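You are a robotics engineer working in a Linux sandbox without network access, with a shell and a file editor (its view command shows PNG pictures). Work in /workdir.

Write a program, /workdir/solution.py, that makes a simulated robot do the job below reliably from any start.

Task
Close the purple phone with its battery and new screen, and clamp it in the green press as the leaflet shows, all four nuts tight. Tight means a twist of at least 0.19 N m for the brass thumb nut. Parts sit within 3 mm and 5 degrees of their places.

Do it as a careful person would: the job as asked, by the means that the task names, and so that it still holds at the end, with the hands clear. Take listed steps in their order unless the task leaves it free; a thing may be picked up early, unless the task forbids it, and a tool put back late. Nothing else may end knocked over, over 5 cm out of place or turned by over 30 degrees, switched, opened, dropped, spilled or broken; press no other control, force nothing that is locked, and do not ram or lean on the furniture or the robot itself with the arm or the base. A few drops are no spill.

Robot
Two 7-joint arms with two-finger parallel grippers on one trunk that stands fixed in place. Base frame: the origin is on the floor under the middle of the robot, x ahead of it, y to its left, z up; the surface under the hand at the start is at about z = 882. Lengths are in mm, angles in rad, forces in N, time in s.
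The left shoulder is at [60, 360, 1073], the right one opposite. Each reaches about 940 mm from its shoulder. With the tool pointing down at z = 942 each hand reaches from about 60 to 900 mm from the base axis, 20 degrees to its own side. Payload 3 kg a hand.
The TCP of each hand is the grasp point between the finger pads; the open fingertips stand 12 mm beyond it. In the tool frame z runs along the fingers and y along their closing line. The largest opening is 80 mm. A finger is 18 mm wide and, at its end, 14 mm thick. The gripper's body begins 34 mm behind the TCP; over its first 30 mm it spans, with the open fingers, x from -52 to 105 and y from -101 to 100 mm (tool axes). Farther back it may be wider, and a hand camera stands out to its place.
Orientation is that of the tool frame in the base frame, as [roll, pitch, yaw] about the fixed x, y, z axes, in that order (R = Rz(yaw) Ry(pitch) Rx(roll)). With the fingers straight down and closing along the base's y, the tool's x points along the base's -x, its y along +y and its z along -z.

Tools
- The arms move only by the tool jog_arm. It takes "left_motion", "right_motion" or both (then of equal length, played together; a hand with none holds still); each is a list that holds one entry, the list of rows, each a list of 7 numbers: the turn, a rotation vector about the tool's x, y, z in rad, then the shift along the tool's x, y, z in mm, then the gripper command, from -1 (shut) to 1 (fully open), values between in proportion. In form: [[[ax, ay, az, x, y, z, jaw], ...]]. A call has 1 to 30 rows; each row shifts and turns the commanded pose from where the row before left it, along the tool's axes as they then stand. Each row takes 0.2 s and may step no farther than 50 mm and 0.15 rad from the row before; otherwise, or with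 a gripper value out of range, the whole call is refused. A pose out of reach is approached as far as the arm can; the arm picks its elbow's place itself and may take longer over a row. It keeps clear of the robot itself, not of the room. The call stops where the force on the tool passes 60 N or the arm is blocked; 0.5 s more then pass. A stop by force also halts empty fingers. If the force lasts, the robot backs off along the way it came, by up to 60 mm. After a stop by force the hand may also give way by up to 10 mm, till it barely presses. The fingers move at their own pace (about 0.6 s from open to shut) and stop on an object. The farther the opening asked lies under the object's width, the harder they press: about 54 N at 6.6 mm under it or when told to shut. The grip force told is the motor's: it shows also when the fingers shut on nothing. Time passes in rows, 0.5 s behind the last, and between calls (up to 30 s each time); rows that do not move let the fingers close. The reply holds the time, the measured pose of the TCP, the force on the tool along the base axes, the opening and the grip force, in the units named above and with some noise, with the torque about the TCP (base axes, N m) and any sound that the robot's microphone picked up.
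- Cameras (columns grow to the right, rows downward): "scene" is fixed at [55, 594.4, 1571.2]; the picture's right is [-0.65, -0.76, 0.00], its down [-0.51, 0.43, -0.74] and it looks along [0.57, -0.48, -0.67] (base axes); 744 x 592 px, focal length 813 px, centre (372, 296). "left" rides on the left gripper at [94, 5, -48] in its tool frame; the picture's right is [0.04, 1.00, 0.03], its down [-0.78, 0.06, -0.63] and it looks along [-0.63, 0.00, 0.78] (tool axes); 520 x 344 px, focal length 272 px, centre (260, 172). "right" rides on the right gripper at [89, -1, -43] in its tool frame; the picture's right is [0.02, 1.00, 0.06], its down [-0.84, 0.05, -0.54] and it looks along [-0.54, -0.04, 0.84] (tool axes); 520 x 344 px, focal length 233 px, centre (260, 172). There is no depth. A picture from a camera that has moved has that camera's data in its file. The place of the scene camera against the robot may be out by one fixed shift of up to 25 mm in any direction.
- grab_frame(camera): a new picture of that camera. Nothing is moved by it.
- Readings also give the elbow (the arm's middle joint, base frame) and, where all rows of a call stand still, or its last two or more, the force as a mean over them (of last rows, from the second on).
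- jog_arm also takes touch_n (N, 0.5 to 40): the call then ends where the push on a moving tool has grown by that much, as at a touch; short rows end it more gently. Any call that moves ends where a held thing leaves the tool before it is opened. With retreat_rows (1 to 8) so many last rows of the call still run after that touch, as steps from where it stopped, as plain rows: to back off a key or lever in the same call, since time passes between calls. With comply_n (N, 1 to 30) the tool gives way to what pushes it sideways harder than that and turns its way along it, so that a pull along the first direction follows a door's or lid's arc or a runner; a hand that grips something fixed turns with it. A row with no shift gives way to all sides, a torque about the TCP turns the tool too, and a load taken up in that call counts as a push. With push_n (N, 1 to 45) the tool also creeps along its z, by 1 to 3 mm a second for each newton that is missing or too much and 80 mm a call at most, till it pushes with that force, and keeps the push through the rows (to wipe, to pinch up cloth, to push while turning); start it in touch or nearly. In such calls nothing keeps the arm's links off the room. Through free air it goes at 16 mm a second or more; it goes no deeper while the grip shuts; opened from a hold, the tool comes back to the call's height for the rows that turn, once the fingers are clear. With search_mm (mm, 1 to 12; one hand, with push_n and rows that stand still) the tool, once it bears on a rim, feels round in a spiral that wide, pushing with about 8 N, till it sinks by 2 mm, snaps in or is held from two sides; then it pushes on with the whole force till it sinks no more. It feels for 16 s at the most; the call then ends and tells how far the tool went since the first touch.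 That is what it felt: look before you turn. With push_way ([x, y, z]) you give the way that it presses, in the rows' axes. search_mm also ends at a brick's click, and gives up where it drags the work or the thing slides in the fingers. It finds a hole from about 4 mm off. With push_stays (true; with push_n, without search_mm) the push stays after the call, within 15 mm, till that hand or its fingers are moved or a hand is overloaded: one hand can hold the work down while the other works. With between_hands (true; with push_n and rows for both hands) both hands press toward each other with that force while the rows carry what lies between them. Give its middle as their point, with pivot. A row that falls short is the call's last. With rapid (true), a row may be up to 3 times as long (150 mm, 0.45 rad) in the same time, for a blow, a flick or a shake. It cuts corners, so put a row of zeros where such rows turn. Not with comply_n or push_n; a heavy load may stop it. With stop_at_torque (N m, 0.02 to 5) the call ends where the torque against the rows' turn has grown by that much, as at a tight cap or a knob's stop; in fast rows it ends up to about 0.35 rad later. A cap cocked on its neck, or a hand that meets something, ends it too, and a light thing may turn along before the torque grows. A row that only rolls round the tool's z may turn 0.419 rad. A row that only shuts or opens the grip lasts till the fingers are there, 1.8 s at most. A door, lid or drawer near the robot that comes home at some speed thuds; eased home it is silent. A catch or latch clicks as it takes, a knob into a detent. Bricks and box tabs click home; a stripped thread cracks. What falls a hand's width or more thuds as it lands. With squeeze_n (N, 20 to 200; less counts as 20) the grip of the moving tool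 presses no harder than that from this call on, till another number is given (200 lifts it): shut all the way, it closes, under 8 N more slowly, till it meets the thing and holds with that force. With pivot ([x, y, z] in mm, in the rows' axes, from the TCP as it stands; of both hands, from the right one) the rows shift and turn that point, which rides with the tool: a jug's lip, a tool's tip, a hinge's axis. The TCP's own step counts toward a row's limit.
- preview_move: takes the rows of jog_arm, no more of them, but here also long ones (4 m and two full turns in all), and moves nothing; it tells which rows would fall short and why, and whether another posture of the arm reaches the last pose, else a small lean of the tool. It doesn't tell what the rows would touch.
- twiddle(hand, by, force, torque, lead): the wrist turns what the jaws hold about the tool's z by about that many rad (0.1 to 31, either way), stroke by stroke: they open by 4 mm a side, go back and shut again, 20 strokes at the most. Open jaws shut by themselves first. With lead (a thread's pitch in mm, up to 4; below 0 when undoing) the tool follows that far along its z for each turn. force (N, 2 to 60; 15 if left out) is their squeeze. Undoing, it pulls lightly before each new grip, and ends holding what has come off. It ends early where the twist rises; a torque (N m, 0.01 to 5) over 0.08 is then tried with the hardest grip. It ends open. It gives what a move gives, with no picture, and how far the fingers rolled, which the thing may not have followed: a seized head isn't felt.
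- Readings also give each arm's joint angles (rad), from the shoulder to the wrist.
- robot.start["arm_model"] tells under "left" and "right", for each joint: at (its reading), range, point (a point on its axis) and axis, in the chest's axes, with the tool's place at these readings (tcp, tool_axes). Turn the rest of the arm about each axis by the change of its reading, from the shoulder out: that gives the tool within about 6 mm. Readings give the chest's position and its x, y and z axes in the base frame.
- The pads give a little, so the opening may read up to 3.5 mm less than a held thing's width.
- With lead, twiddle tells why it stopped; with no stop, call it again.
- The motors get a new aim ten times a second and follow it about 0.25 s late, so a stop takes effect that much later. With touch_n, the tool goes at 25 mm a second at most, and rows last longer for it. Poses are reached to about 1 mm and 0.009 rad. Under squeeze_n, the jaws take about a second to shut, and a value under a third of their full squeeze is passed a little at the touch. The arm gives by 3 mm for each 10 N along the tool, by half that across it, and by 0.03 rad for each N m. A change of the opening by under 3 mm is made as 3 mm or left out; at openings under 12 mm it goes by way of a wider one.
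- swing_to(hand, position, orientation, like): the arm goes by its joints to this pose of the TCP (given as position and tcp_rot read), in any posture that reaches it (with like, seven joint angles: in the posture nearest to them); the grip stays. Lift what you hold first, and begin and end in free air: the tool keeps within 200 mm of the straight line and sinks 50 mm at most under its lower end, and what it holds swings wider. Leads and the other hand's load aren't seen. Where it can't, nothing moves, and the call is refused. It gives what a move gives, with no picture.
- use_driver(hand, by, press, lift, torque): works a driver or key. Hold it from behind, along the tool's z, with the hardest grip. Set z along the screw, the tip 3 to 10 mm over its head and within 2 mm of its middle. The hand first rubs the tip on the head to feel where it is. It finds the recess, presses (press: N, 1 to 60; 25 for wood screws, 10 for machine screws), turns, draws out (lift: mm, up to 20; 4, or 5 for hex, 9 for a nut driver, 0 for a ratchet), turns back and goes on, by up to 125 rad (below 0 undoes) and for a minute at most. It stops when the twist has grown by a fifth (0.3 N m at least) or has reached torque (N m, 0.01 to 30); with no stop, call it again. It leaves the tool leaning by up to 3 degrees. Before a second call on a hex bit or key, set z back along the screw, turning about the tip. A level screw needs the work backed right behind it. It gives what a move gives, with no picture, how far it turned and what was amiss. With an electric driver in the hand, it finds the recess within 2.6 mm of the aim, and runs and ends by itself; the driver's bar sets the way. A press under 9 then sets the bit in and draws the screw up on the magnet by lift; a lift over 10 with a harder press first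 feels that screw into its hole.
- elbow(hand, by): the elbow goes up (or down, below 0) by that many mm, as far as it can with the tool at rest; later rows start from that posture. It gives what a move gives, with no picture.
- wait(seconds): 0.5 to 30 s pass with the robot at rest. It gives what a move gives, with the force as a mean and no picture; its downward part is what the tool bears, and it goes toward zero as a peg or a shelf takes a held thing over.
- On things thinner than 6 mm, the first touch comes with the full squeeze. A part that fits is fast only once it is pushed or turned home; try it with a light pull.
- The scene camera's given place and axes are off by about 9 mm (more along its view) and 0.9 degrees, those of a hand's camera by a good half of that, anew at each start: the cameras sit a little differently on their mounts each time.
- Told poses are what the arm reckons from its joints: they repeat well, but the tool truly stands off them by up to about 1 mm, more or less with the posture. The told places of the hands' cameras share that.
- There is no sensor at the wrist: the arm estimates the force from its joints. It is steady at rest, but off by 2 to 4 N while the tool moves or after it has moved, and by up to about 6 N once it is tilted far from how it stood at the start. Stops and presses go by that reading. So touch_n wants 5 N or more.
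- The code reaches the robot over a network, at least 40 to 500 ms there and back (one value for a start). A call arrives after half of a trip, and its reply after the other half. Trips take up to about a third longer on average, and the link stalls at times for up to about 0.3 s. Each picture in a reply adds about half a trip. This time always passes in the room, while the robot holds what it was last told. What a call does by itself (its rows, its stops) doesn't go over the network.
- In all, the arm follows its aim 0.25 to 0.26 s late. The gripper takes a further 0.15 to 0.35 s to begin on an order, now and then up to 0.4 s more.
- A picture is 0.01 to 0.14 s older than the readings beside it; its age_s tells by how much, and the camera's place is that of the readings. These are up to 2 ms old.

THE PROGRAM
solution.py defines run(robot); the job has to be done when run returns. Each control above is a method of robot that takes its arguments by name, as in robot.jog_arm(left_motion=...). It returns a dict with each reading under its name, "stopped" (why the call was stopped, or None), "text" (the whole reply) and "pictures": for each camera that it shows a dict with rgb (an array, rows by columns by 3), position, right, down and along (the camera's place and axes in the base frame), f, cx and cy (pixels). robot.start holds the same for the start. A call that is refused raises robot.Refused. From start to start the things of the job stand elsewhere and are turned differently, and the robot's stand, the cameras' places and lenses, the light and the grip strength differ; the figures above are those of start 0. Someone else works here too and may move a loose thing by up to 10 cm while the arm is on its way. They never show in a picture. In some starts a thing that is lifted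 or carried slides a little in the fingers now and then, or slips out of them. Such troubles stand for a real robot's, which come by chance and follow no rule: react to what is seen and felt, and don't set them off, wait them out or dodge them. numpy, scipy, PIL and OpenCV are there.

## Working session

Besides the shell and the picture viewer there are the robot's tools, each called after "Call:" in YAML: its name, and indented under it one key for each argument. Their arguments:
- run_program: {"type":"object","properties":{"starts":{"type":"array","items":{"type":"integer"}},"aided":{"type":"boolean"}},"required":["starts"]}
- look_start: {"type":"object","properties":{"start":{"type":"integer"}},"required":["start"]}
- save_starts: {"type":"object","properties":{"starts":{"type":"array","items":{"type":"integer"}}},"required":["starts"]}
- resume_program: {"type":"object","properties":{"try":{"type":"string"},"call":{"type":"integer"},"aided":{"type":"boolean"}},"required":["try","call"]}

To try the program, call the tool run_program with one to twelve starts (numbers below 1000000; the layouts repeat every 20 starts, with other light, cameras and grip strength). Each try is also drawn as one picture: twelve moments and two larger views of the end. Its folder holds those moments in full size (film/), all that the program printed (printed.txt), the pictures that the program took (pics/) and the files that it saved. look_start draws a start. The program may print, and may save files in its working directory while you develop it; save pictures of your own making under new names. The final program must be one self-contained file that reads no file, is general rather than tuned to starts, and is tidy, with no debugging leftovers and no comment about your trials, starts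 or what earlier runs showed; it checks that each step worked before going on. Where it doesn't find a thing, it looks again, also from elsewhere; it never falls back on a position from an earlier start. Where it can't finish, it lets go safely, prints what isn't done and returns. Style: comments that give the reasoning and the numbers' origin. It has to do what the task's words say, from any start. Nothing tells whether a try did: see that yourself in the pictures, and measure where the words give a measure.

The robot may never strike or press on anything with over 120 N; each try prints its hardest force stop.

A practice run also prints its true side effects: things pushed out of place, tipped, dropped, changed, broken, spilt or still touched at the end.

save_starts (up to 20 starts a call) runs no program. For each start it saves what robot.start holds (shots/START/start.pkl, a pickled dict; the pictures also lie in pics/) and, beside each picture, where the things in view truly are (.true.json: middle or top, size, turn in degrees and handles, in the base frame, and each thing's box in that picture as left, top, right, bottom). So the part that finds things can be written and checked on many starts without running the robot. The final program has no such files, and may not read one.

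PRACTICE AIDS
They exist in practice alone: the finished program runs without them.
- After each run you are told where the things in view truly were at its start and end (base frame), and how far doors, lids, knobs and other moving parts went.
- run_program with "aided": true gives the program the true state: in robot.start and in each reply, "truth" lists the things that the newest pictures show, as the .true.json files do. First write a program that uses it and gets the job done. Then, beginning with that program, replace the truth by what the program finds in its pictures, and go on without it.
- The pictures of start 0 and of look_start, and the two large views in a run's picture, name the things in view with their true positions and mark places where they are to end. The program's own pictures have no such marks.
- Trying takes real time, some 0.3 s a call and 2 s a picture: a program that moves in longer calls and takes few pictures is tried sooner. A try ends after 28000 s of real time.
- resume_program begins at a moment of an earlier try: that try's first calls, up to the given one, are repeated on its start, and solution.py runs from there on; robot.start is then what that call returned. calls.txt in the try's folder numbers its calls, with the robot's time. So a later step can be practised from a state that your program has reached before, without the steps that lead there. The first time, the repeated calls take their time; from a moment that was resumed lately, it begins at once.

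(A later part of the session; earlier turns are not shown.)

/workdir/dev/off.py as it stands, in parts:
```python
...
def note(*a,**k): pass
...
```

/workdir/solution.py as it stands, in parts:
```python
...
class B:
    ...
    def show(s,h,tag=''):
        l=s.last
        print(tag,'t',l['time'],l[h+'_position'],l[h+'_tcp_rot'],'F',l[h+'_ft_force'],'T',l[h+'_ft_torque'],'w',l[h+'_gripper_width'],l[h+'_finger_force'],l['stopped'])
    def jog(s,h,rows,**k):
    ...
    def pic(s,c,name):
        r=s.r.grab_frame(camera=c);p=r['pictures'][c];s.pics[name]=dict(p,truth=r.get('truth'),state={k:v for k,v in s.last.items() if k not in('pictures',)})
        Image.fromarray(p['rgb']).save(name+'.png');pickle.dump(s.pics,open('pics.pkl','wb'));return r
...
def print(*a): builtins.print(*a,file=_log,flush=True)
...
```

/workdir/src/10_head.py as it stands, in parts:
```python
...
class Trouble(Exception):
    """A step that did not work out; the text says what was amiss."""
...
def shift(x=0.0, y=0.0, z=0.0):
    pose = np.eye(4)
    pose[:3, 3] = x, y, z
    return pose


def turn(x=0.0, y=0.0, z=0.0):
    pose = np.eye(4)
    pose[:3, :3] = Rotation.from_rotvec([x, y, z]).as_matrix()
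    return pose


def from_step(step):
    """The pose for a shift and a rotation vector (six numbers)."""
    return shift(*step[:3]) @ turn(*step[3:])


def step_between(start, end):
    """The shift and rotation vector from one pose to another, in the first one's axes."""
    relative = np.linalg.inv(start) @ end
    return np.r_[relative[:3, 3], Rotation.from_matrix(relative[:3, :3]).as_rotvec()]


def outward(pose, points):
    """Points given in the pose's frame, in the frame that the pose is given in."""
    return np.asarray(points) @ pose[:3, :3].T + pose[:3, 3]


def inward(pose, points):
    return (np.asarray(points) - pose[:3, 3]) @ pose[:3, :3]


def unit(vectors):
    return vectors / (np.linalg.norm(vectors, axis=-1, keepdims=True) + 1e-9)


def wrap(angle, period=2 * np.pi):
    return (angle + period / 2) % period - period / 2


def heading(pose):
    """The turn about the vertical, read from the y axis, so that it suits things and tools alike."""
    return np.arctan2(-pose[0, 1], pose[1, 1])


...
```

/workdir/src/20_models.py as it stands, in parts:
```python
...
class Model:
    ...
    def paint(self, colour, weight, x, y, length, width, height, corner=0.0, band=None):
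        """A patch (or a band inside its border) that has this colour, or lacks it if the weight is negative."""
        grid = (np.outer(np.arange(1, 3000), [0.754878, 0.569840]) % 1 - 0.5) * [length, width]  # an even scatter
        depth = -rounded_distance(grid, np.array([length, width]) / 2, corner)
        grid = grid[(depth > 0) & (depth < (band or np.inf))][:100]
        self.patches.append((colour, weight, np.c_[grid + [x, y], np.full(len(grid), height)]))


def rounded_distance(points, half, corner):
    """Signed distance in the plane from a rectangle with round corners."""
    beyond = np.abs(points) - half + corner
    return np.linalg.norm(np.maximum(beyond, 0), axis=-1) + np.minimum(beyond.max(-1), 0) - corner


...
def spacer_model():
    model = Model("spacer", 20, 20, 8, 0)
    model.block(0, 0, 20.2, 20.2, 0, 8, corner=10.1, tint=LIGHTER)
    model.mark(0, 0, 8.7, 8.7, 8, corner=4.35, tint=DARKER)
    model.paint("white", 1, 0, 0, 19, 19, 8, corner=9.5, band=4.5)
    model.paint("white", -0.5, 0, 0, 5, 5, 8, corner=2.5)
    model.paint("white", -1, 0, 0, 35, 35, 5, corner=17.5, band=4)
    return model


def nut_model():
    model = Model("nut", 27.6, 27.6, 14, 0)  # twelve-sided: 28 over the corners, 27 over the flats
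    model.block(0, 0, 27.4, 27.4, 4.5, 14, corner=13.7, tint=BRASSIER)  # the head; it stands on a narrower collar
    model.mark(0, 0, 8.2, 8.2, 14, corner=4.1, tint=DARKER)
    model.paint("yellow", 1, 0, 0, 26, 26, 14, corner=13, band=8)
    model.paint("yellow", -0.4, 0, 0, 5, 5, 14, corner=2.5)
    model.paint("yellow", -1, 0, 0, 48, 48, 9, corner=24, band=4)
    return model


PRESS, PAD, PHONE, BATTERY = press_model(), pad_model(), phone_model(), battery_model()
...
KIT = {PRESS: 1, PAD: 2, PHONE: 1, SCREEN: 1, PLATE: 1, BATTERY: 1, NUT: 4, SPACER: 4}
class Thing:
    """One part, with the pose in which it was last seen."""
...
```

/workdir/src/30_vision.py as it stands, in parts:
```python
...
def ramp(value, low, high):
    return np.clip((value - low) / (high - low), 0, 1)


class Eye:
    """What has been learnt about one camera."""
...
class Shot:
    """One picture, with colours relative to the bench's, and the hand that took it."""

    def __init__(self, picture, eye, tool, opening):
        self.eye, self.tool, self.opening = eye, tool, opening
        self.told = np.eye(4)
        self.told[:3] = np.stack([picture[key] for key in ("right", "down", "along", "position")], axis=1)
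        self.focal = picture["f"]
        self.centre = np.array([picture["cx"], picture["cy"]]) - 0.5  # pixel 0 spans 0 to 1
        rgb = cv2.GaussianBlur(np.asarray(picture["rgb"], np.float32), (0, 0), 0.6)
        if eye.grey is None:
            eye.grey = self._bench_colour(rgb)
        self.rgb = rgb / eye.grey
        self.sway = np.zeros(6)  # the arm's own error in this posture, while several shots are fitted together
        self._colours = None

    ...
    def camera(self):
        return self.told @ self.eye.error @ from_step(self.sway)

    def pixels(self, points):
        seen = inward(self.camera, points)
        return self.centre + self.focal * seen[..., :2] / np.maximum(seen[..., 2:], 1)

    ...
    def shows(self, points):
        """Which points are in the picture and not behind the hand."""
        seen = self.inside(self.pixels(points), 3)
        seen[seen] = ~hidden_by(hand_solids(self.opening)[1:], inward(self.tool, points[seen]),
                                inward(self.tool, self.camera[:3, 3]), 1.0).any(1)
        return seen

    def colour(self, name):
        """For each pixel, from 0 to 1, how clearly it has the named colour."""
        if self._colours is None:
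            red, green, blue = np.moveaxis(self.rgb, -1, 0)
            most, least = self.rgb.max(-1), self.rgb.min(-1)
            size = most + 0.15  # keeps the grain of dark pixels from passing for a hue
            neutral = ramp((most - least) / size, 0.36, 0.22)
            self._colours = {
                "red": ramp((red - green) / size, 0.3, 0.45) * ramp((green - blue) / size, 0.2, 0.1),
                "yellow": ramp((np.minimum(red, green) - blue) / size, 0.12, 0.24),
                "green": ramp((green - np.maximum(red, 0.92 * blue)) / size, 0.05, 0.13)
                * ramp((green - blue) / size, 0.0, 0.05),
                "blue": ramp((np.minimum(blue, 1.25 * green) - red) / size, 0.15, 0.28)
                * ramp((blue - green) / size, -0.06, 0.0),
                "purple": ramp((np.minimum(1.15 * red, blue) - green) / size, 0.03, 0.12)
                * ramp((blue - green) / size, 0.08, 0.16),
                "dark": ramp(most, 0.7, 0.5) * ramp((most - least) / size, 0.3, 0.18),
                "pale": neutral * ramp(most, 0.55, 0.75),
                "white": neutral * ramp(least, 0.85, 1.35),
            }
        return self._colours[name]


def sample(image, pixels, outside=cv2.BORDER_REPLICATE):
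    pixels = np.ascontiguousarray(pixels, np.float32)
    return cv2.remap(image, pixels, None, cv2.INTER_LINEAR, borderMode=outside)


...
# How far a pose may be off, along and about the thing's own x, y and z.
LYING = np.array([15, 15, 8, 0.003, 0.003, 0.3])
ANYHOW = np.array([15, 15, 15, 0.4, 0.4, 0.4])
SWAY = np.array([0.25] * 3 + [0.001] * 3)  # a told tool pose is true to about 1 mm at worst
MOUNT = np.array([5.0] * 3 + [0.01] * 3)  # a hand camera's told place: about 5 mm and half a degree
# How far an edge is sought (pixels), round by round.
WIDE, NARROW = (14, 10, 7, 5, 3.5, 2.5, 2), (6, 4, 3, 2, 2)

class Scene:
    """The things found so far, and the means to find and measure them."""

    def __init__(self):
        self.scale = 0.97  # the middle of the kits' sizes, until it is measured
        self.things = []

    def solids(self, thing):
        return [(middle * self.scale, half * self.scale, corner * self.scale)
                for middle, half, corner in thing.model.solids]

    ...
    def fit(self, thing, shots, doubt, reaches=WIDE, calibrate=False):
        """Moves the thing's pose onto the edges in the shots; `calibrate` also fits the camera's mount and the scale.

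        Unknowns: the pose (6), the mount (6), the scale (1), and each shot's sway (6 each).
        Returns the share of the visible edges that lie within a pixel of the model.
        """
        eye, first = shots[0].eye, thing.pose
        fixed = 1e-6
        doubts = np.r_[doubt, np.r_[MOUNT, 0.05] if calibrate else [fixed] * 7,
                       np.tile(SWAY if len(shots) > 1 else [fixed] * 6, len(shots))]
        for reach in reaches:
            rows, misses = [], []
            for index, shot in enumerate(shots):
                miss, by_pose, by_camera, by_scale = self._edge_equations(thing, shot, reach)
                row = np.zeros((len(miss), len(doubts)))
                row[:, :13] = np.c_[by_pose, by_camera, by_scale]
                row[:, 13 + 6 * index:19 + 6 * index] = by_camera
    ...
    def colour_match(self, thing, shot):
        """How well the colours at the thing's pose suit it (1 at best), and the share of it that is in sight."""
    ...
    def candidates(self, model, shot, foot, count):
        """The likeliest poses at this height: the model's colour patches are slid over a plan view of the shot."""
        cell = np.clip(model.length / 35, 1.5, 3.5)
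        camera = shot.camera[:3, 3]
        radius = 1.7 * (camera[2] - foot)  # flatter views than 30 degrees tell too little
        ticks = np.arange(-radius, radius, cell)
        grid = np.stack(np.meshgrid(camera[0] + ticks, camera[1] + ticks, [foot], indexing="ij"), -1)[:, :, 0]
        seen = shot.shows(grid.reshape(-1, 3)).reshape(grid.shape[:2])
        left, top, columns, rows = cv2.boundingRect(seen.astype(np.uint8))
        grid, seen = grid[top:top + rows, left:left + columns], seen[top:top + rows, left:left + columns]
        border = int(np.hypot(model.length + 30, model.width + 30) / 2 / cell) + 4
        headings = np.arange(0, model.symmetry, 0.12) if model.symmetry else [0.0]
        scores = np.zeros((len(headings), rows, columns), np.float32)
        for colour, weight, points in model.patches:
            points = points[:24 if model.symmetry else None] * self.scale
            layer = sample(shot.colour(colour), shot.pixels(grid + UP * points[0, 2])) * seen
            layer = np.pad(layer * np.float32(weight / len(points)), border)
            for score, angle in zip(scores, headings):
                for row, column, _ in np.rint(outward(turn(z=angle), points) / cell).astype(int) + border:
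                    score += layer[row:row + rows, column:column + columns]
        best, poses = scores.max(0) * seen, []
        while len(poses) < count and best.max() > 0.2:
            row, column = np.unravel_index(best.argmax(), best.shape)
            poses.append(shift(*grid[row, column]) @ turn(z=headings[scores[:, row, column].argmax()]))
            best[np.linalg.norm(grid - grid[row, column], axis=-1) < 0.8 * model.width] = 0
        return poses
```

```bash
cd /workdir && cut -c1-150 runs/009_start4/log.txt | tail -60; ls runs/009_start4
```

```text
jaw t 435.2 [452.8, 95.9, 945.6] [-3.142, 0.004, -3.058] F [1.2, 0.8, -0.7] T [-0.23, 0.07, 0.14] w 34.6 0.0 None
go [452.  95. 990.] err [-0.2 -0.4  0.5] [0.   0.   0.01] t 436.0 [451.8, 94.6, 990.5] [3.14, -0.004, -3.049] F [0.8, -0.8, -2.0] T [-0.01, 0.01, 0.06
go [309.4 164.8 990. ] err [ 0.5  0.6 -1.3] [-0.01 -0.01 -0.01] t 437.3 [309.9, 165.4, 988.7] [-3.133, 0.007, -3.06] F [0.9, -0.3, -0.9] T [0.08, 0.06
go [309.4 164.8 937. ] err [-0.7  0.6  0.3] [0.01 0.   0.  ] t 438.7 [308.7, 165.4, 937.3] [3.136, -0.004, -3.053] F [1.0, -0.5, -0.2] T [-0.05, 0.03,
curve -0.05 -0.21 -0.10 443.0 [308.7 165.1 937.5] q7 0.71 F [0.6, 1.0, -0.2] Tz 0.05 w 34.3 0.0 [(930.0, -42.0), (937.0, 158.0), (903.0, 5.0)]  []
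curve -0.05 -0.14 -0.08 446.8 [308.7 165.1 937.5] q7 0.759 F [0.2, 1.8, -1.4] Tz 0.14 w 34.3 0.0 [(930.0, -39.0), (937.0, 158.0), (903.0, 5.0)]  []
curve -0.2 0.03 0.02 450.4 [308.8 164.9 937.6] q7 0.93 F [0.7, 0.5, 0.9] Tz 0.17 w 34.3 0.1 [(930.0, -28.0), (937.0, 158.0), (903.0, 5.0)]  []
curve -0.2 0.02 0.02 454.3 [309.  164.9 937.7] q7 1.108 F [1.0, 1.0, -0.6] Tz 0.18 w 34.3 0.1 [(930.0, -16.0), (937.0, 158.0), (903.0, 5.0)]  []
curve -0.2 0.03 -0.01 457.9 [309.1 164.8 937.7] q7 1.283 F [0.8, 0.2, 0.7] Tz 0.09 w 34.3 0.1 [(930.0, -5.0), (937.0, 158.0), (903.0, 5.0)]  []
curve 0.15 0.05 0.01 461.4 [309.  164.9 937.7] q7 1.152 F [0.6, 0.9, -0.6] Tz 0.03 w 34.3 0.0 [(930.0, -13.0), (937.0, 158.0), (903.0, 5.0)]  []
curve 0.15 0.03 -0.01 465.0 [309.  165.  937.7] q7 1.018 F [1.9, -0.4, -0.8] Tz 0.09 w 34.3 0.0 [(930.0, -22.0), (937.0, 158.0), (903.0, 5.0)]  []
curve 0.15 -0.02 -0.03 468.4 [308.9 165.1 937.6] q7 0.885 F [1.7, 1.1, -1.3] Tz 0.03 w 34.3 0.0 [(930.0, -30.0), (937.0, 158.0), (903.0, 5.0)]  []
curve 0.15 0.13 0.07 472.3 [308.9 165.2 937.6] q7 0.763 F [2.0, 0.3, -0.9] Tz 0.18 w 34.3 0.0 [(930.0, -39.0), (937.0, 158.0), (903.0, 5.0)]  []
curve 0.15 0.40 0.31 476.0 [308.9 165.3 937.6] q7 0.63 F [-0.4, 0.1, 1.3] Tz 0.11 w 34.3 0.0 [(930.0, -47.0), (937.0, 158.0), (903.0, 5.0)]  []
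curve 0.15 0.42 0.34 479.6 [308.9 165.4 937.6] q7 0.497 F [0.5, 0.2, -1.7] Tz 0.06 w 34.3 0.1 [(930.0, -55.0), (937.0, 158.0), (903.0, 5.0)]  []
curve 0.15 0.66 0.42 483.2 [308.8 165.5 937.6] q7 0.365 F [0.6, 0.2, -0.2] Tz 0.1 w 34.3 0.0 [(930.0, -63.0), (937.0, 158.0), (903.0, 5.0)]  []
curve 0.15 0.57 0.38 486.6 [309.1 165.5 937.6] q7 0.227 F [-0.7, 1.4, -1.1] Tz 0.11 w 34.3 0.1 [(930.0, -64.0), (937.0, 158.0), (903.0, 5.0)]  []
curve 0.15 0.31 0.24 490.2 [309.  164.5 937.6] q7 0.094 F [0.4, 1.4, -1.0] Tz 0.08 w 33.8 0.0 [(930.0, -64.0), (937.0, 158.0), (903.0, 5.0)]  []
curve 0.15 0.30 0.24 493.9 [309.2 165.2 937.4] q7 -0.04 F [0.5, 0.7, -1.0] Tz 0.15 w 33.8 0.1 [(930.0, -64.0), (937.0, 158.0), (903.0, 5.0)]  []
go [309.4 164.8 990. ] err [-0.9  0.1  0.7] [0. 0. 0.] t 495.7 [308.5, 164.9, 990.7] [3.14, 0.0, -3.052] F [1.3, 1.7, 0.2] T [-0.2, 0.06, -0.14] w 33.
go [572. 253. 990.] err [ 0.8 -0.8 -0.9] [ 0.  0. -0.] t 497.8 [572.8, 252.2, 989.1] [3.14, -0.002, -3.056] F [1.7, 0.3, -1.6] T [-0.18, 0.16, -0.01] 
go [572. 253. 910.] err [ 0.5 -0.6  1.3] [-0. -0. -0.] t 498.8 [572.5, 252.4, 911.3] [3.142, 0.002, -3.056] F [0.0, 0.7, 0.0] T [-0.1, -0.06, -0.05] w
go [572. 253. 894.] err [-0.1 -0.2 -0.7] [ 0.  0. -0.] t 499.9 [571.9, 252.8, 893.3] [3.14, 0.0, -3.056] F [1.4, 0.7, -0.4] T [-0.14, 0.1, 0.14] w 33.
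go [572. 253. 894.] err [-0.2 -0.1 -0.6] [-0.01  0.   -0.  ] t 500.7 [571.8, 252.9, 893.4] [-3.135, -0.002, -3.056] F [1.4, 0.2, -0.6] T [-0.16, 0.11,
go [572. 253. 894.] err [-0.1  0.6  0.6] [0.   0.   0.01] t 501.4 [571.9, 253.6, 894.6] [3.14, 0.0, -3.047] F [0.7, 0.3, -1.8] T [-0.1, -0.07, 0.07] w
go [572. 253. 894.] err [-0.3 -0.1 -0.5] [ 0.  0. -0.] t 502.2 [571.7, 252.9, 893.5] [3.139, 0.0, -3.056] F [0.8, 1.4, -1.7] T [-0.16, 0.1, 0.0] w 33.
jaw t 503.6 [571.7, 253.0, 893.5] [3.139, 0.0, -3.056] F [1.1, 1.0, -1.9] T [-0.12, 0.12, 0.01] w 25.5 17.1 None
go [572. 253. 990.] err [ 0.  -0.1  0.1] [ 0.  0. -0.] t 504.7 [572.0, 252.9, 990.1] [3.139, -0.002, -3.056] F [-0.2, 1.9, -1.0] T [-0.17, -0.03, 0.05
go [316.5  83.5 990. ] err [ 0.1  0.1 -0.3] [-0.01 -0.01  0.  ] t 507.5 [316.6, 83.6, 989.7] [-3.134, 0.004, -3.054] F [0.6, 1.0, -0.8] T [-0.06, -0.0
go [316.5  83.5 952. ] err [ 0.5 -0.2 -0.2] [ 0.  0. -0.] t 508.2 [317.0, 83.3, 951.8] [3.138, -0.002, -3.055] F [0.1, 0.3, -0.4] T [-0.02, 0.01, 0.05
go [316.5  83.5 942. ] err [0.4 0.1 2.1] [ 0.01  0.   -0.  ] t 509.9 [316.9, 83.6, 944.1] [3.136, -0.002, -3.055] F [2.2, 0.8, -1.0] T [-0.16, 0.11, 0
down 509.9 [316.9  83.6 944.1] q7 0.82 F [2.2, 0.8, -1.0] Tz 0.12 w 25.7 18.6 [(937.0, 101.0), (930.0, -64.0), (937.0, 158.0), (903.0, 5.0)] stopped i
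first 512.2 [316.   83.3 943.8] q7 -1.457 F [-1.4, 0.8, -0.6] Tz 0.06 w 25.7 18.5 [(936.0, -36.0), (930.0, -64.0), (937.0, 158.0), (903.0, 5.0)]  []
turn 520.6 [316.3  83.4 942.6] q7 -3.019 F [0.9, 0.3, -0.1] Tz 0.16 w 26.0 17.0 [(936.0, 42.0), (930.0, -64.0), (937.0, 158.0), (903.0, 5.0)]  []
turn 528.2 [316.5  83.6 941.2] q7 -3.126 F [-3.0, 1.6, -0.4] Tz 0.14 w 26.0 18.3 [(935.0, 120.0), (930.0, -64.0), (937.0, 158.0), (903.0, 5.0)]  []
turn 536.0 [316.2  83.4 939.5] q7 -3.117 F [3.1, 2.3, -0.7] Tz 0.17 w 24.4 18.4 [(934.0, -163.0), (930.0, -64.0), (937.0, 158.0), (903.0, 5.0)]  []
turn 543.1 [316.3  83.6 938.8] q7 -3.128 F [-2.9, 0.2, 1.3] Tz 0.07 w 25.2 18.7 [(933.0, -85.0), (930.0, -64.0), (937.0, 158.0), (903.0, 5.0)]  []
turn 550.9 [316.5  83.7 937.6] q7 -3.117 F [-0.6, 0.0, 1.4] Tz 0.12 w 26.0 18.2 [(932.0, -7.0), (930.0, -64.0), (937.0, 158.0), (903.0, 5.0)]  []
turn 559.9 [316.6  83.4 936.5] q7 -3.119 F [-0.5, -0.1, -0.1] Tz 0.23 w 25.5 16.3 [(931.0, 71.0), (930.0, -64.0), (937.0, 158.0), (903.0, 5.0)] stoppe
open 561.1 [316.6  83.4 936.5] q7 -3.119 F [-0.3, 0.0, -0.3] Tz 0.24 w 33.5 0.0 [(931.0, 71.0), (930.0, -64.0), (937.0, 158.0), (903.0, 5.0)]  []
curve -0.05 -0.07 -0.07 567.0 [316.6  83.4 936.4] q7 -0.129 F [1.0, 1.0, -0.7] Tz 0.01 w 34.3 0.1 [(931.0, 73.0), (930.0, -64.0), (937.0, 158.0), (903
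curve -0.05 -0.05 -0.05 570.2 [316.6  83.4 936.4] q7 -0.08 F [0.1, 0.6, 0.2] Tz 0.15 w 34.3 0.2 [(931.0, 76.0), (930.0, -64.0), (937.0, 158.0), (903.0
curve -0.3 0.02 0.02 574.1 [316.7  83.4 936.4] q7 0.204 F [1.2, -0.7, -1.3] Tz 0.06 w 34.3 0.0 [(931.0, 93.0), (930.0, -64.0), (937.0, 158.0), (903.0,
curve -0.3 0.01 -0.01 578.1 [316.7  83.5 936.5] q7 0.487 F [1.5, 0.0, -1.9] Tz 0.1 w 34.3 0.0 [(931.0, 110.0), (930.0, -64.0), (937.0, 158.0), (903.0,
curve -0.3 0.04 0.04 581.9 [316.7  83.5 936.6] q7 0.768 F [0.6, -1.0, -1.1] Tz 0.08 w 34.1 0.1 [(931.0, 127.0), (930.0, -64.0), (937.0, 158.0), (903.0
curve 0.15 -0.03 -0.03 585.6 [316.7  83.5 936.6] q7 0.632 F [0.3, 1.7, -1.0] Tz 0.03 w 34.1 0.0 [(931.0, 119.0), (930.0, -64.0), (937.0, 158.0), (903.
curve 0.15 -0.02 -0.03 589.2 [316.7  83.5 936.5] q7 0.489 F [-0.4, 1.2, -1.0] Tz 0.05 w 34.1 0.1 [(931.0, 110.0), (930.0, -64.0), (937.0, 158.0), (903
curve 0.15 -0.03 -0.02 593.1 [316.7  83.4 936.5] q7 0.344 F [1.4, 0.0, -0.9] Tz 0.08 w 34.1 0.1 [(931.0, 102.0), (930.0, -64.0), (937.0, 158.0), (903.
curve 0.15 -0.01 -0.03 596.6 [316.7  83.4 936.5] q7 0.202 F [0.2, 1.3, -1.8] Tz 0.0 w 34.1 0.0 [(931.0, 93.0), (930.0, -64.0), (937.0, 158.0), (903.0,
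curve 0.15 -0.02 0.01 600.5 [316.7  83.4 936.5] q7 0.058 F [1.3, -0.9, -0.1] Tz -0.03 w 34.1 0.0 [(931.0, 84.0), (930.0, -64.0), (937.0, 158.0), (903.
curve 0.15 0.02 0.02 604.1 [316.6  83.4 936.5] q7 -0.086 F [-0.5, 0.1, -1.6] Tz 0.1 w 34.1 0.0 [(931.0, 76.0), (930.0, -64.0), (937.0, 158.0), (903.0,
curve 0.15 0.07 0.03 608.0 [316.6  83.4 936.4] q7 -0.227 F [1.4, 0.9, -1.2] Tz 0.06 w 34.1 0.1 [(931.0, 67.0), (930.0, -64.0), (937.0, 158.0), (903.0,
curve 0.15 0.16 0.12 611.4 [316.6  83.3 936.4] q7 -0.372 F [0.7, 0.3, -1.0] Tz 0.07 w 34.1 0.0 [(931.0, 59.0), (930.0, -64.0), (937.0, 158.0), (903.0,
curve 0.15 0.85 0.86 615.3 [316.5  83.4 936.4] q7 -0.506 F [0.0, 1.2, -1.4] Tz 0.13 w 34.3 0.1 [(931.0, 54.0), (930.0, -64.0), (937.0, 158.0), (903.0,
go [316.5  83.5 980. ] err [-0.3  0.4  0.2] [ 0.   -0.    0.01] t 617.8 [316.2, 83.9, 980.2] [3.14, 0.004, -3.049] F [-0.2, 0.4, -0.4] T [-0.13, 0.01,
TRUTH press [381.0, 130.0, 903.0] 5.0 T0 [875.0, 931.0]; plate [380.0, 131.0, 926.0] -175.0 T2 [908.0, 944.0]; spacer [309.0, 163.0, 919.0] -14.0 T0 [
calls.txt
end.png
film
film.png
log.txt
pics
pics.pkl
printed.txt
solution.py
```

```bash
cd /workdir && python - <<'E'
s=open('src/20_models.py').read()
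def rep(a,b):
    global s
    assert a in s,a
    s=s.replace(a,b)
rep('''    model.paint("white", 1, 0, 0, 19, 19, 8, corner=9.5, band=4.5)
    model.paint("white", -0.5, 0, 0, 5, 5, 8, corner=2.5)
    model.paint("white", -1, 0, 0, 35, 35, 5, corner=17.5, band=4)
''','''    model.paint("white", 1.9, 0, 0, 19, 19, 8, corner=9.5, band=4.5)  # the weights sum to 0: only contrast counts
    model.paint("white", -0.7, 0, 0, 6, 6, 8, corner=3)
    model.paint("white", -1.2, 0, 0, 35, 35, 5, corner=17.5, band=4)
''')
rep('''    model.paint("yellow", -0.4, 0, 0, 5, 5, 14, corner=2.5)
''','')
open('src/20_models.py','w').write(s)
s=open('src/30_vision.py').read()
rep('"white": neutral * ramp(least, 0.85, 1.35),','"white": ramp(np.log(least + 0.1), np.log(0.3), np.log(2.0)),')
rep("LYING = np.array([15, 15, 8, 0.003, 0.003, 0.3])","LYING = np.array([15, 15, 6, 0.002, 0.002, 0.3])")
rep("MOUNT = np.array([5.0] * 3 + [0.01] * 3)  # a hand camera's told place: about 5 mm and half a degree","MOUNT = np.array([5, 5, 12, 0.012, 0.012, 0.012])  # a hand camera's told place; it is worst along the view")
rep('''        self.scale = 0.97  # the middle of the kits' sizes, until it is measured
        self.things = []
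''','''        self.scale, self.scale_doubt = 0.97, 0.05  # until the press is measured
        self.things = []
        self.bench = 880.0  # the height of its top: as the task tells it, until the press is measured
        self.back = shift(x=1000)  # on the far edge of the long mat, with x toward the leaflet
''')
rep("np.r_[MOUNT, 0.05] if","np.r_[MOUNT, self.scale_doubt] if")
rep('''    def __init__(self, picture, eye, tool, opening):''','''    def __init__(self, picture, eye, tool, opening, bias=np.eye(4)):''')
rep('''        self.focal = picture["f"]
''','''        self.told = bias @ self.told
        self.focal = picture["f"]
''')
rep('''        seen = shot.shows(grid.reshape(-1, 3)).reshape(grid.shape[:2])
''','''        seen = shot.shows(grid.reshape(-1, 3)).reshape(grid.shape[:2]) & (inward(self.back, grid)[..., 0] < 45)
        if not seen.any():
            return []
''')
rep('''            layer = sample(shot.colour(colour), shot.pixels(grid + UP * points[0, 2])) * seen
            layer = np.pad(layer * np.float32(weight / len(points)), border)
''','''            layer = sample(shot.colour(colour), shot.pixels(grid + UP * points[0, 2]))
            layer *= weight / len(points)
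            layer[~seen] = unseen = layer[seen].mean()
            layer = np.pad(layer, border, constant_values=unseen)
''')
rep('''        best, poses = scores.max(0) * seen, []
''','''        best, poses = scores.max(0) * seen * (inward(self.back, grid)[..., 0] < LEAFLET_GAP), []
''')
rep('''            poses.append(shift(*grid[row, column]) @ turn(z=headings[scores[:, row, column].argmax()]))
''','''            if self.clearance(grid[row, column][None] + UP * model.height / 2) > min(model.width / 4, 8):
                poses.append(shift(*grid[row, column]) @ turn(z=headings[scores[:, row, column].argmax()]))
''')
rep('''

class Scene:''','''LEAFLET_GAP, LEAFLET_LEAN = 15.0, 0.4  # the leaflet leans back from just behind the long mat


class Scene:''')
s=s.rstrip()+'''

    def confirm(self, thing, shot, doubt=LYING, reaches=WIDE):
        """Measures the thing anew. If its edges and colours are not there, its pose stays as it was."""
        before = thing.pose
        share = self.fit(thing, [shot], doubt, reaches)
        match, sight = self.colour_match(thing, shot)
        there = share > 0.5 and share * min(match, 1) > 0.4 and sight > 0.4
        note("  confirm", thing.model.name, there, share, match, sight, thing.pose, level=0 if there else 1)
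        if not there:
            thing.pose = before
        return there

    def missing(self, model):
        return KIT[model] - sum(thing.model is model for thing in self.things)

    def refresh(self, shot):
        """Forgets the loose things that the shot shows to be gone, and looks in it for those that are missing."""
        for thing in [thing for thing in self.things if thing.loose]:
            match, sight = self.colour_match(thing, shot)
            if sight > 0.9 and match < 0.5 and not self.confirm(thing, shot):
                note("  gone", thing.model.name, thing.pose, match)
                self.things.remove(thing)
        for model in KIT:
            if self.missing(model):
                self.find(model, shot)

    def find(self, model, shot):
        # The flat parts lie on 12 mm pedestals, the small ones on a 5 mm mat or beside it.
        foot = self.bench + (0 if model is PRESS else 11 if model.symmetry else 4)
        for pose in self.candidates(model, shot, foot, self.missing(model) + 2):
            thing = Thing(model, pose)
            if self.missing(model) and self.confirm(thing, shot, reaches=WIDE if model.symmetry else NARROW):
                if self.clearance(outward(thing.pose, [UP * model.height / 2])) > 2:
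                    self.things.append(thing)

    def find_back(self, press, shots):
        """Finds the far edge of the long mat: the longest straight run of blue that ends away from the press."""
        grid = outward(press.pose, np.moveaxis(np.mgrid[100:450:2, -550:300:2, 5:6], 0, -1)[:, :, 0])
        points = []
        for shot in shots:
            seen = shot.shows(grid.reshape(-1, 3)).reshape(grid.shape[:2])
            blue = sample(shot.colour("blue"), shot.pixels(grid)) > 0.5
            points.append(grid[:-1][blue[:-1] & ~blue[1:] & seen[1:]])
        points, most = np.vstack(points), 75  # 150 mm at least
        for angle in heading(press.pose) + np.arange(-0.5, 0.5, 0.01):
            counts, bounds = np.histogram(inward(turn(z=angle), points)[:, 0], np.arange(0, 1200, 2))
            counts = np.convolve(counts, np.ones(3), "same")
            if counts.max() > most:
                most, self.back = counts.max(), turn(z=angle) @ shift(x=bounds[counts.argmax()] + 1)
        note("back", self.back, most, inward(self.back, press.pose[:3, 3]))

    def clearance(self, points, but=None):
        """The least distance of the points from the known things, which count as reaching down to the bench."""
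        least = np.inf
        for thing in self.things:
            if thing is not but:
                local = inward(thing.pose, points)
                local = local[np.linalg.norm(local, axis=1) < thing.model.length * 0.7 + 30]
                for middle, half, corner in self.solids(thing) if len(local) else ():
                    beside = rounded_distance(local[:, :2] - middle[:2], half[:2], corner)
                    least = min(least, np.maximum(beside, local[:, 2] - middle[2] - half[2]).min())
        return least

    def room(self, points):
        """The least distance of the points from the leaflet."""
        local = inward(self.back, points) - [LEAFLET_GAP, 0, self.bench]
        return (local @ [-np.cos(LEAFLET_LEAN), 0, np.sin(LEAFLET_LEAN)]).min()


'''
open('src/30_vision.py','w').write(s)
E
cat > src/40_arm.py <<'E'
# ------------------------------------------------------------------ moving

ROW_SHIFT, ROW_TURN, ROW_ROLL = 45.0, 0.14, 0.41  # just under what one row may do


class Arm:
    """One arm with its hand and camera."""

    def __init__(self, robot, side):
        self.robot, self.side, self.reply = robot, side, robot.start
        joints = robot.start["arm_model"][side]
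        self.shoulder = shift(*joints["point"][0])
        # The last joint's range, as the tool's heading less the arm's bearing.
        self.wrist_way = -np.sign(np.dot(joints["axis"][6], joints["tool_axes"][2]))
        self.twist_range = np.sort(self.wrist_way * np.array(joints["range"][6]))
        self.eye = Eye()
        self.bias = np.eye(4)  # carries this arm's told poses into the frame that both arms share
        self.opening = 80.0  # as last asked
        self.aim = self.pose  # rows start from the commanded pose, which is not told and so is reckoned here

    def reading(self, name):
        return np.asarray(self.reply[f"{self.side}_{name}"], float)

    @property
    def pose(self):
        rotation = Rotation.from_euler("xyz", self.reading("tcp_rot")).as_rotvec()
        return self.bias @ from_step(np.r_[self.reading("position"), rotation])

    @property
    def width(self):
        return float(self.reading("gripper_width"))

    def bearing(self, pose):
        x, y = pose[:2, 3] - self.shoulder[:2, 3]
        return np.arctan2(y, x)

    def twist(self, pose):
        """About where the wrist stands when the tool has this pose."""
        middle = self.twist_range.mean()
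        return middle + wrap(heading(pose) - self.bearing(pose) - middle)

    def wrist_room(self, pose):
        return np.ptp(self.twist_range) / 2 - abs(self.twist(pose) - self.twist_range.mean())

    def look(self):
        picture = self.robot.grab_frame(camera=self.side)["pictures"][self.side]
        return Shot(picture, self.eye, self.pose, self.width, self.bias)

    def line(self, start, end, stride=ROW_SHIFT):
        """One pose for each row of a straight move. The hand turns the way that the wrist can."""
        swing = self.twist(end) + self.bearing(end) - self.twist(start) - self.bearing(start)
        lean = step_between(turn(z=swing) @ start, end)[3:]
        travel = end[:3, 3] - start[:3, 3]
        count = int(max(np.linalg.norm(travel) / stride, (abs(swing) + np.linalg.norm(lean)) / ROW_TURN)) + 1
        return [shift(*start[:3, 3] + part * travel) @ turn(z=part * swing) @ shift(*-start[:3, 3]) @ start
                @ turn(*part * lean) for part in np.arange(1, count + 1) / count]

    def play(self, path, **options):
        """Runs through the poses, a row for each. Returns why the robot stopped early, or None."""
        for first in range(0, len(path), 30):
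            poses = [self.aim] + path[first:first + 30]
            steps = [step_between(start, end) for start, end in zip(poses, poses[1:])]
            rows = [np.r_[step[3:], step[:3], self.opening / 40 - 1].tolist() for step in steps]
            self.reply = self.robot.jog_arm(**{f"{self.side}_motion": [rows]}, **options)
            self.aim = poses[-1]
            if self.reply["stopped"]:
                self.aim = self.pose
                return self.reply["stopped"]
        return None

    def go(self, *waypoints, stride=ROW_SHIFT):
        """Moves through free air."""
        path = []
        for start, end in zip((self.aim,) + waypoints, waypoints):
            path += self.line(start, end, stride)
        travel = np.linalg.norm(path[-1][:3, 3] - self.aim[:3, 3])
        stopped = self.play(path + path[-1:])  # a row at rest lets the arm settle
        miss = step_between(self.aim, self.pose)
        note("  go", self.side, self.aim, miss[:3], miss[3:] * 1000, level=1)
        if stopped or np.linalg.norm(miss[:3]) > 8 or np.linalg.norm(miss[3:]) > 0.06:
            self.aim = self.pose
            raise Trouble(f"the {self.side} arm did not get where it was sent ({stopped or 'it fell short'})")
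        # A move lands 0.3 mm off by chance, while the reckoning drifts with the way gone.
        self.aim = self.aim @ from_step(miss * np.repeat([min(0.3 + travel / 200, 0.85), 0.3], 3))

    def feel(self, *waypoints, force, stride=5.0):
        """Moves slowly and stops at a touch. Returns how far short of the last waypoint the tool stands."""
        path = []
        for start, end in zip((self.aim,) + waypoints, waypoints):
            path += self.line(start, end, stride)
        if self.play(path, touch_n=force):
            # The commanded pose is left on the line, as far along as the tool got.
            way = unit(end[:3, 3] - start[:3, 3])
            self.aim = shift(*way * (way @ (self.pose[:3, 3] - end[:3, 3]))) @ end
        return unit(end[:3, 3] - start[:3, 3]) @ (end[:3, 3] - self.pose[:3, 3])

    def set_jaws(self, opening, **options):
        self.opening = opening
        self.play([self.aim], **options)

    def roll(self, angle, sink=0.0, stride=ROW_ROLL, **options):
        """Turns about the tool's own axis, clockwise as seen from above, and sinks along it meanwhile."""
        count = int(abs(angle) / stride) + 1
        return self.play([self.aim @ shift(z=part * sink) @ turn(z=part * angle)
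                          for part in np.arange(1, count + 1) / count], **options)

    @property
    def wrist(self):
        """The wrist's true twist."""
        return self.wrist_way * self.reading("joint angles")[6]


E
python - <<'E'
import pickle
st=pickle.load(open('/workdir/shots/3/start.pkl','rb'));m=st['arm_model']['left'];print(m['axis'][6],m['tool_axes'],m['range'][6],m['point'][0],st['chest position'])
E
grep -n "roll\|\.41\|0\.3" runs/009_start4/solution.py | head
```

```text
[0.0004, 0.0, 1.0] [[-1.0, 0.0012, 0.0004], [0.0012, 1.0, 0.0], [-0.0004, 0.0, -1.0]] [-3.64774, 2.07694] [60.0, 360.0, 0.0] [0.1, 0.1, 1073.0]
58:        q=b.last['left_joint angles'][6];n=int(abs(q-to)/.41)+1
78:        b.jog(h,[[0,0,0,0,0,0,-1]]+[[0,0,.41,0,0,.41*.19,-1]]*12,stop_at_torque=.3);st('turn')
```

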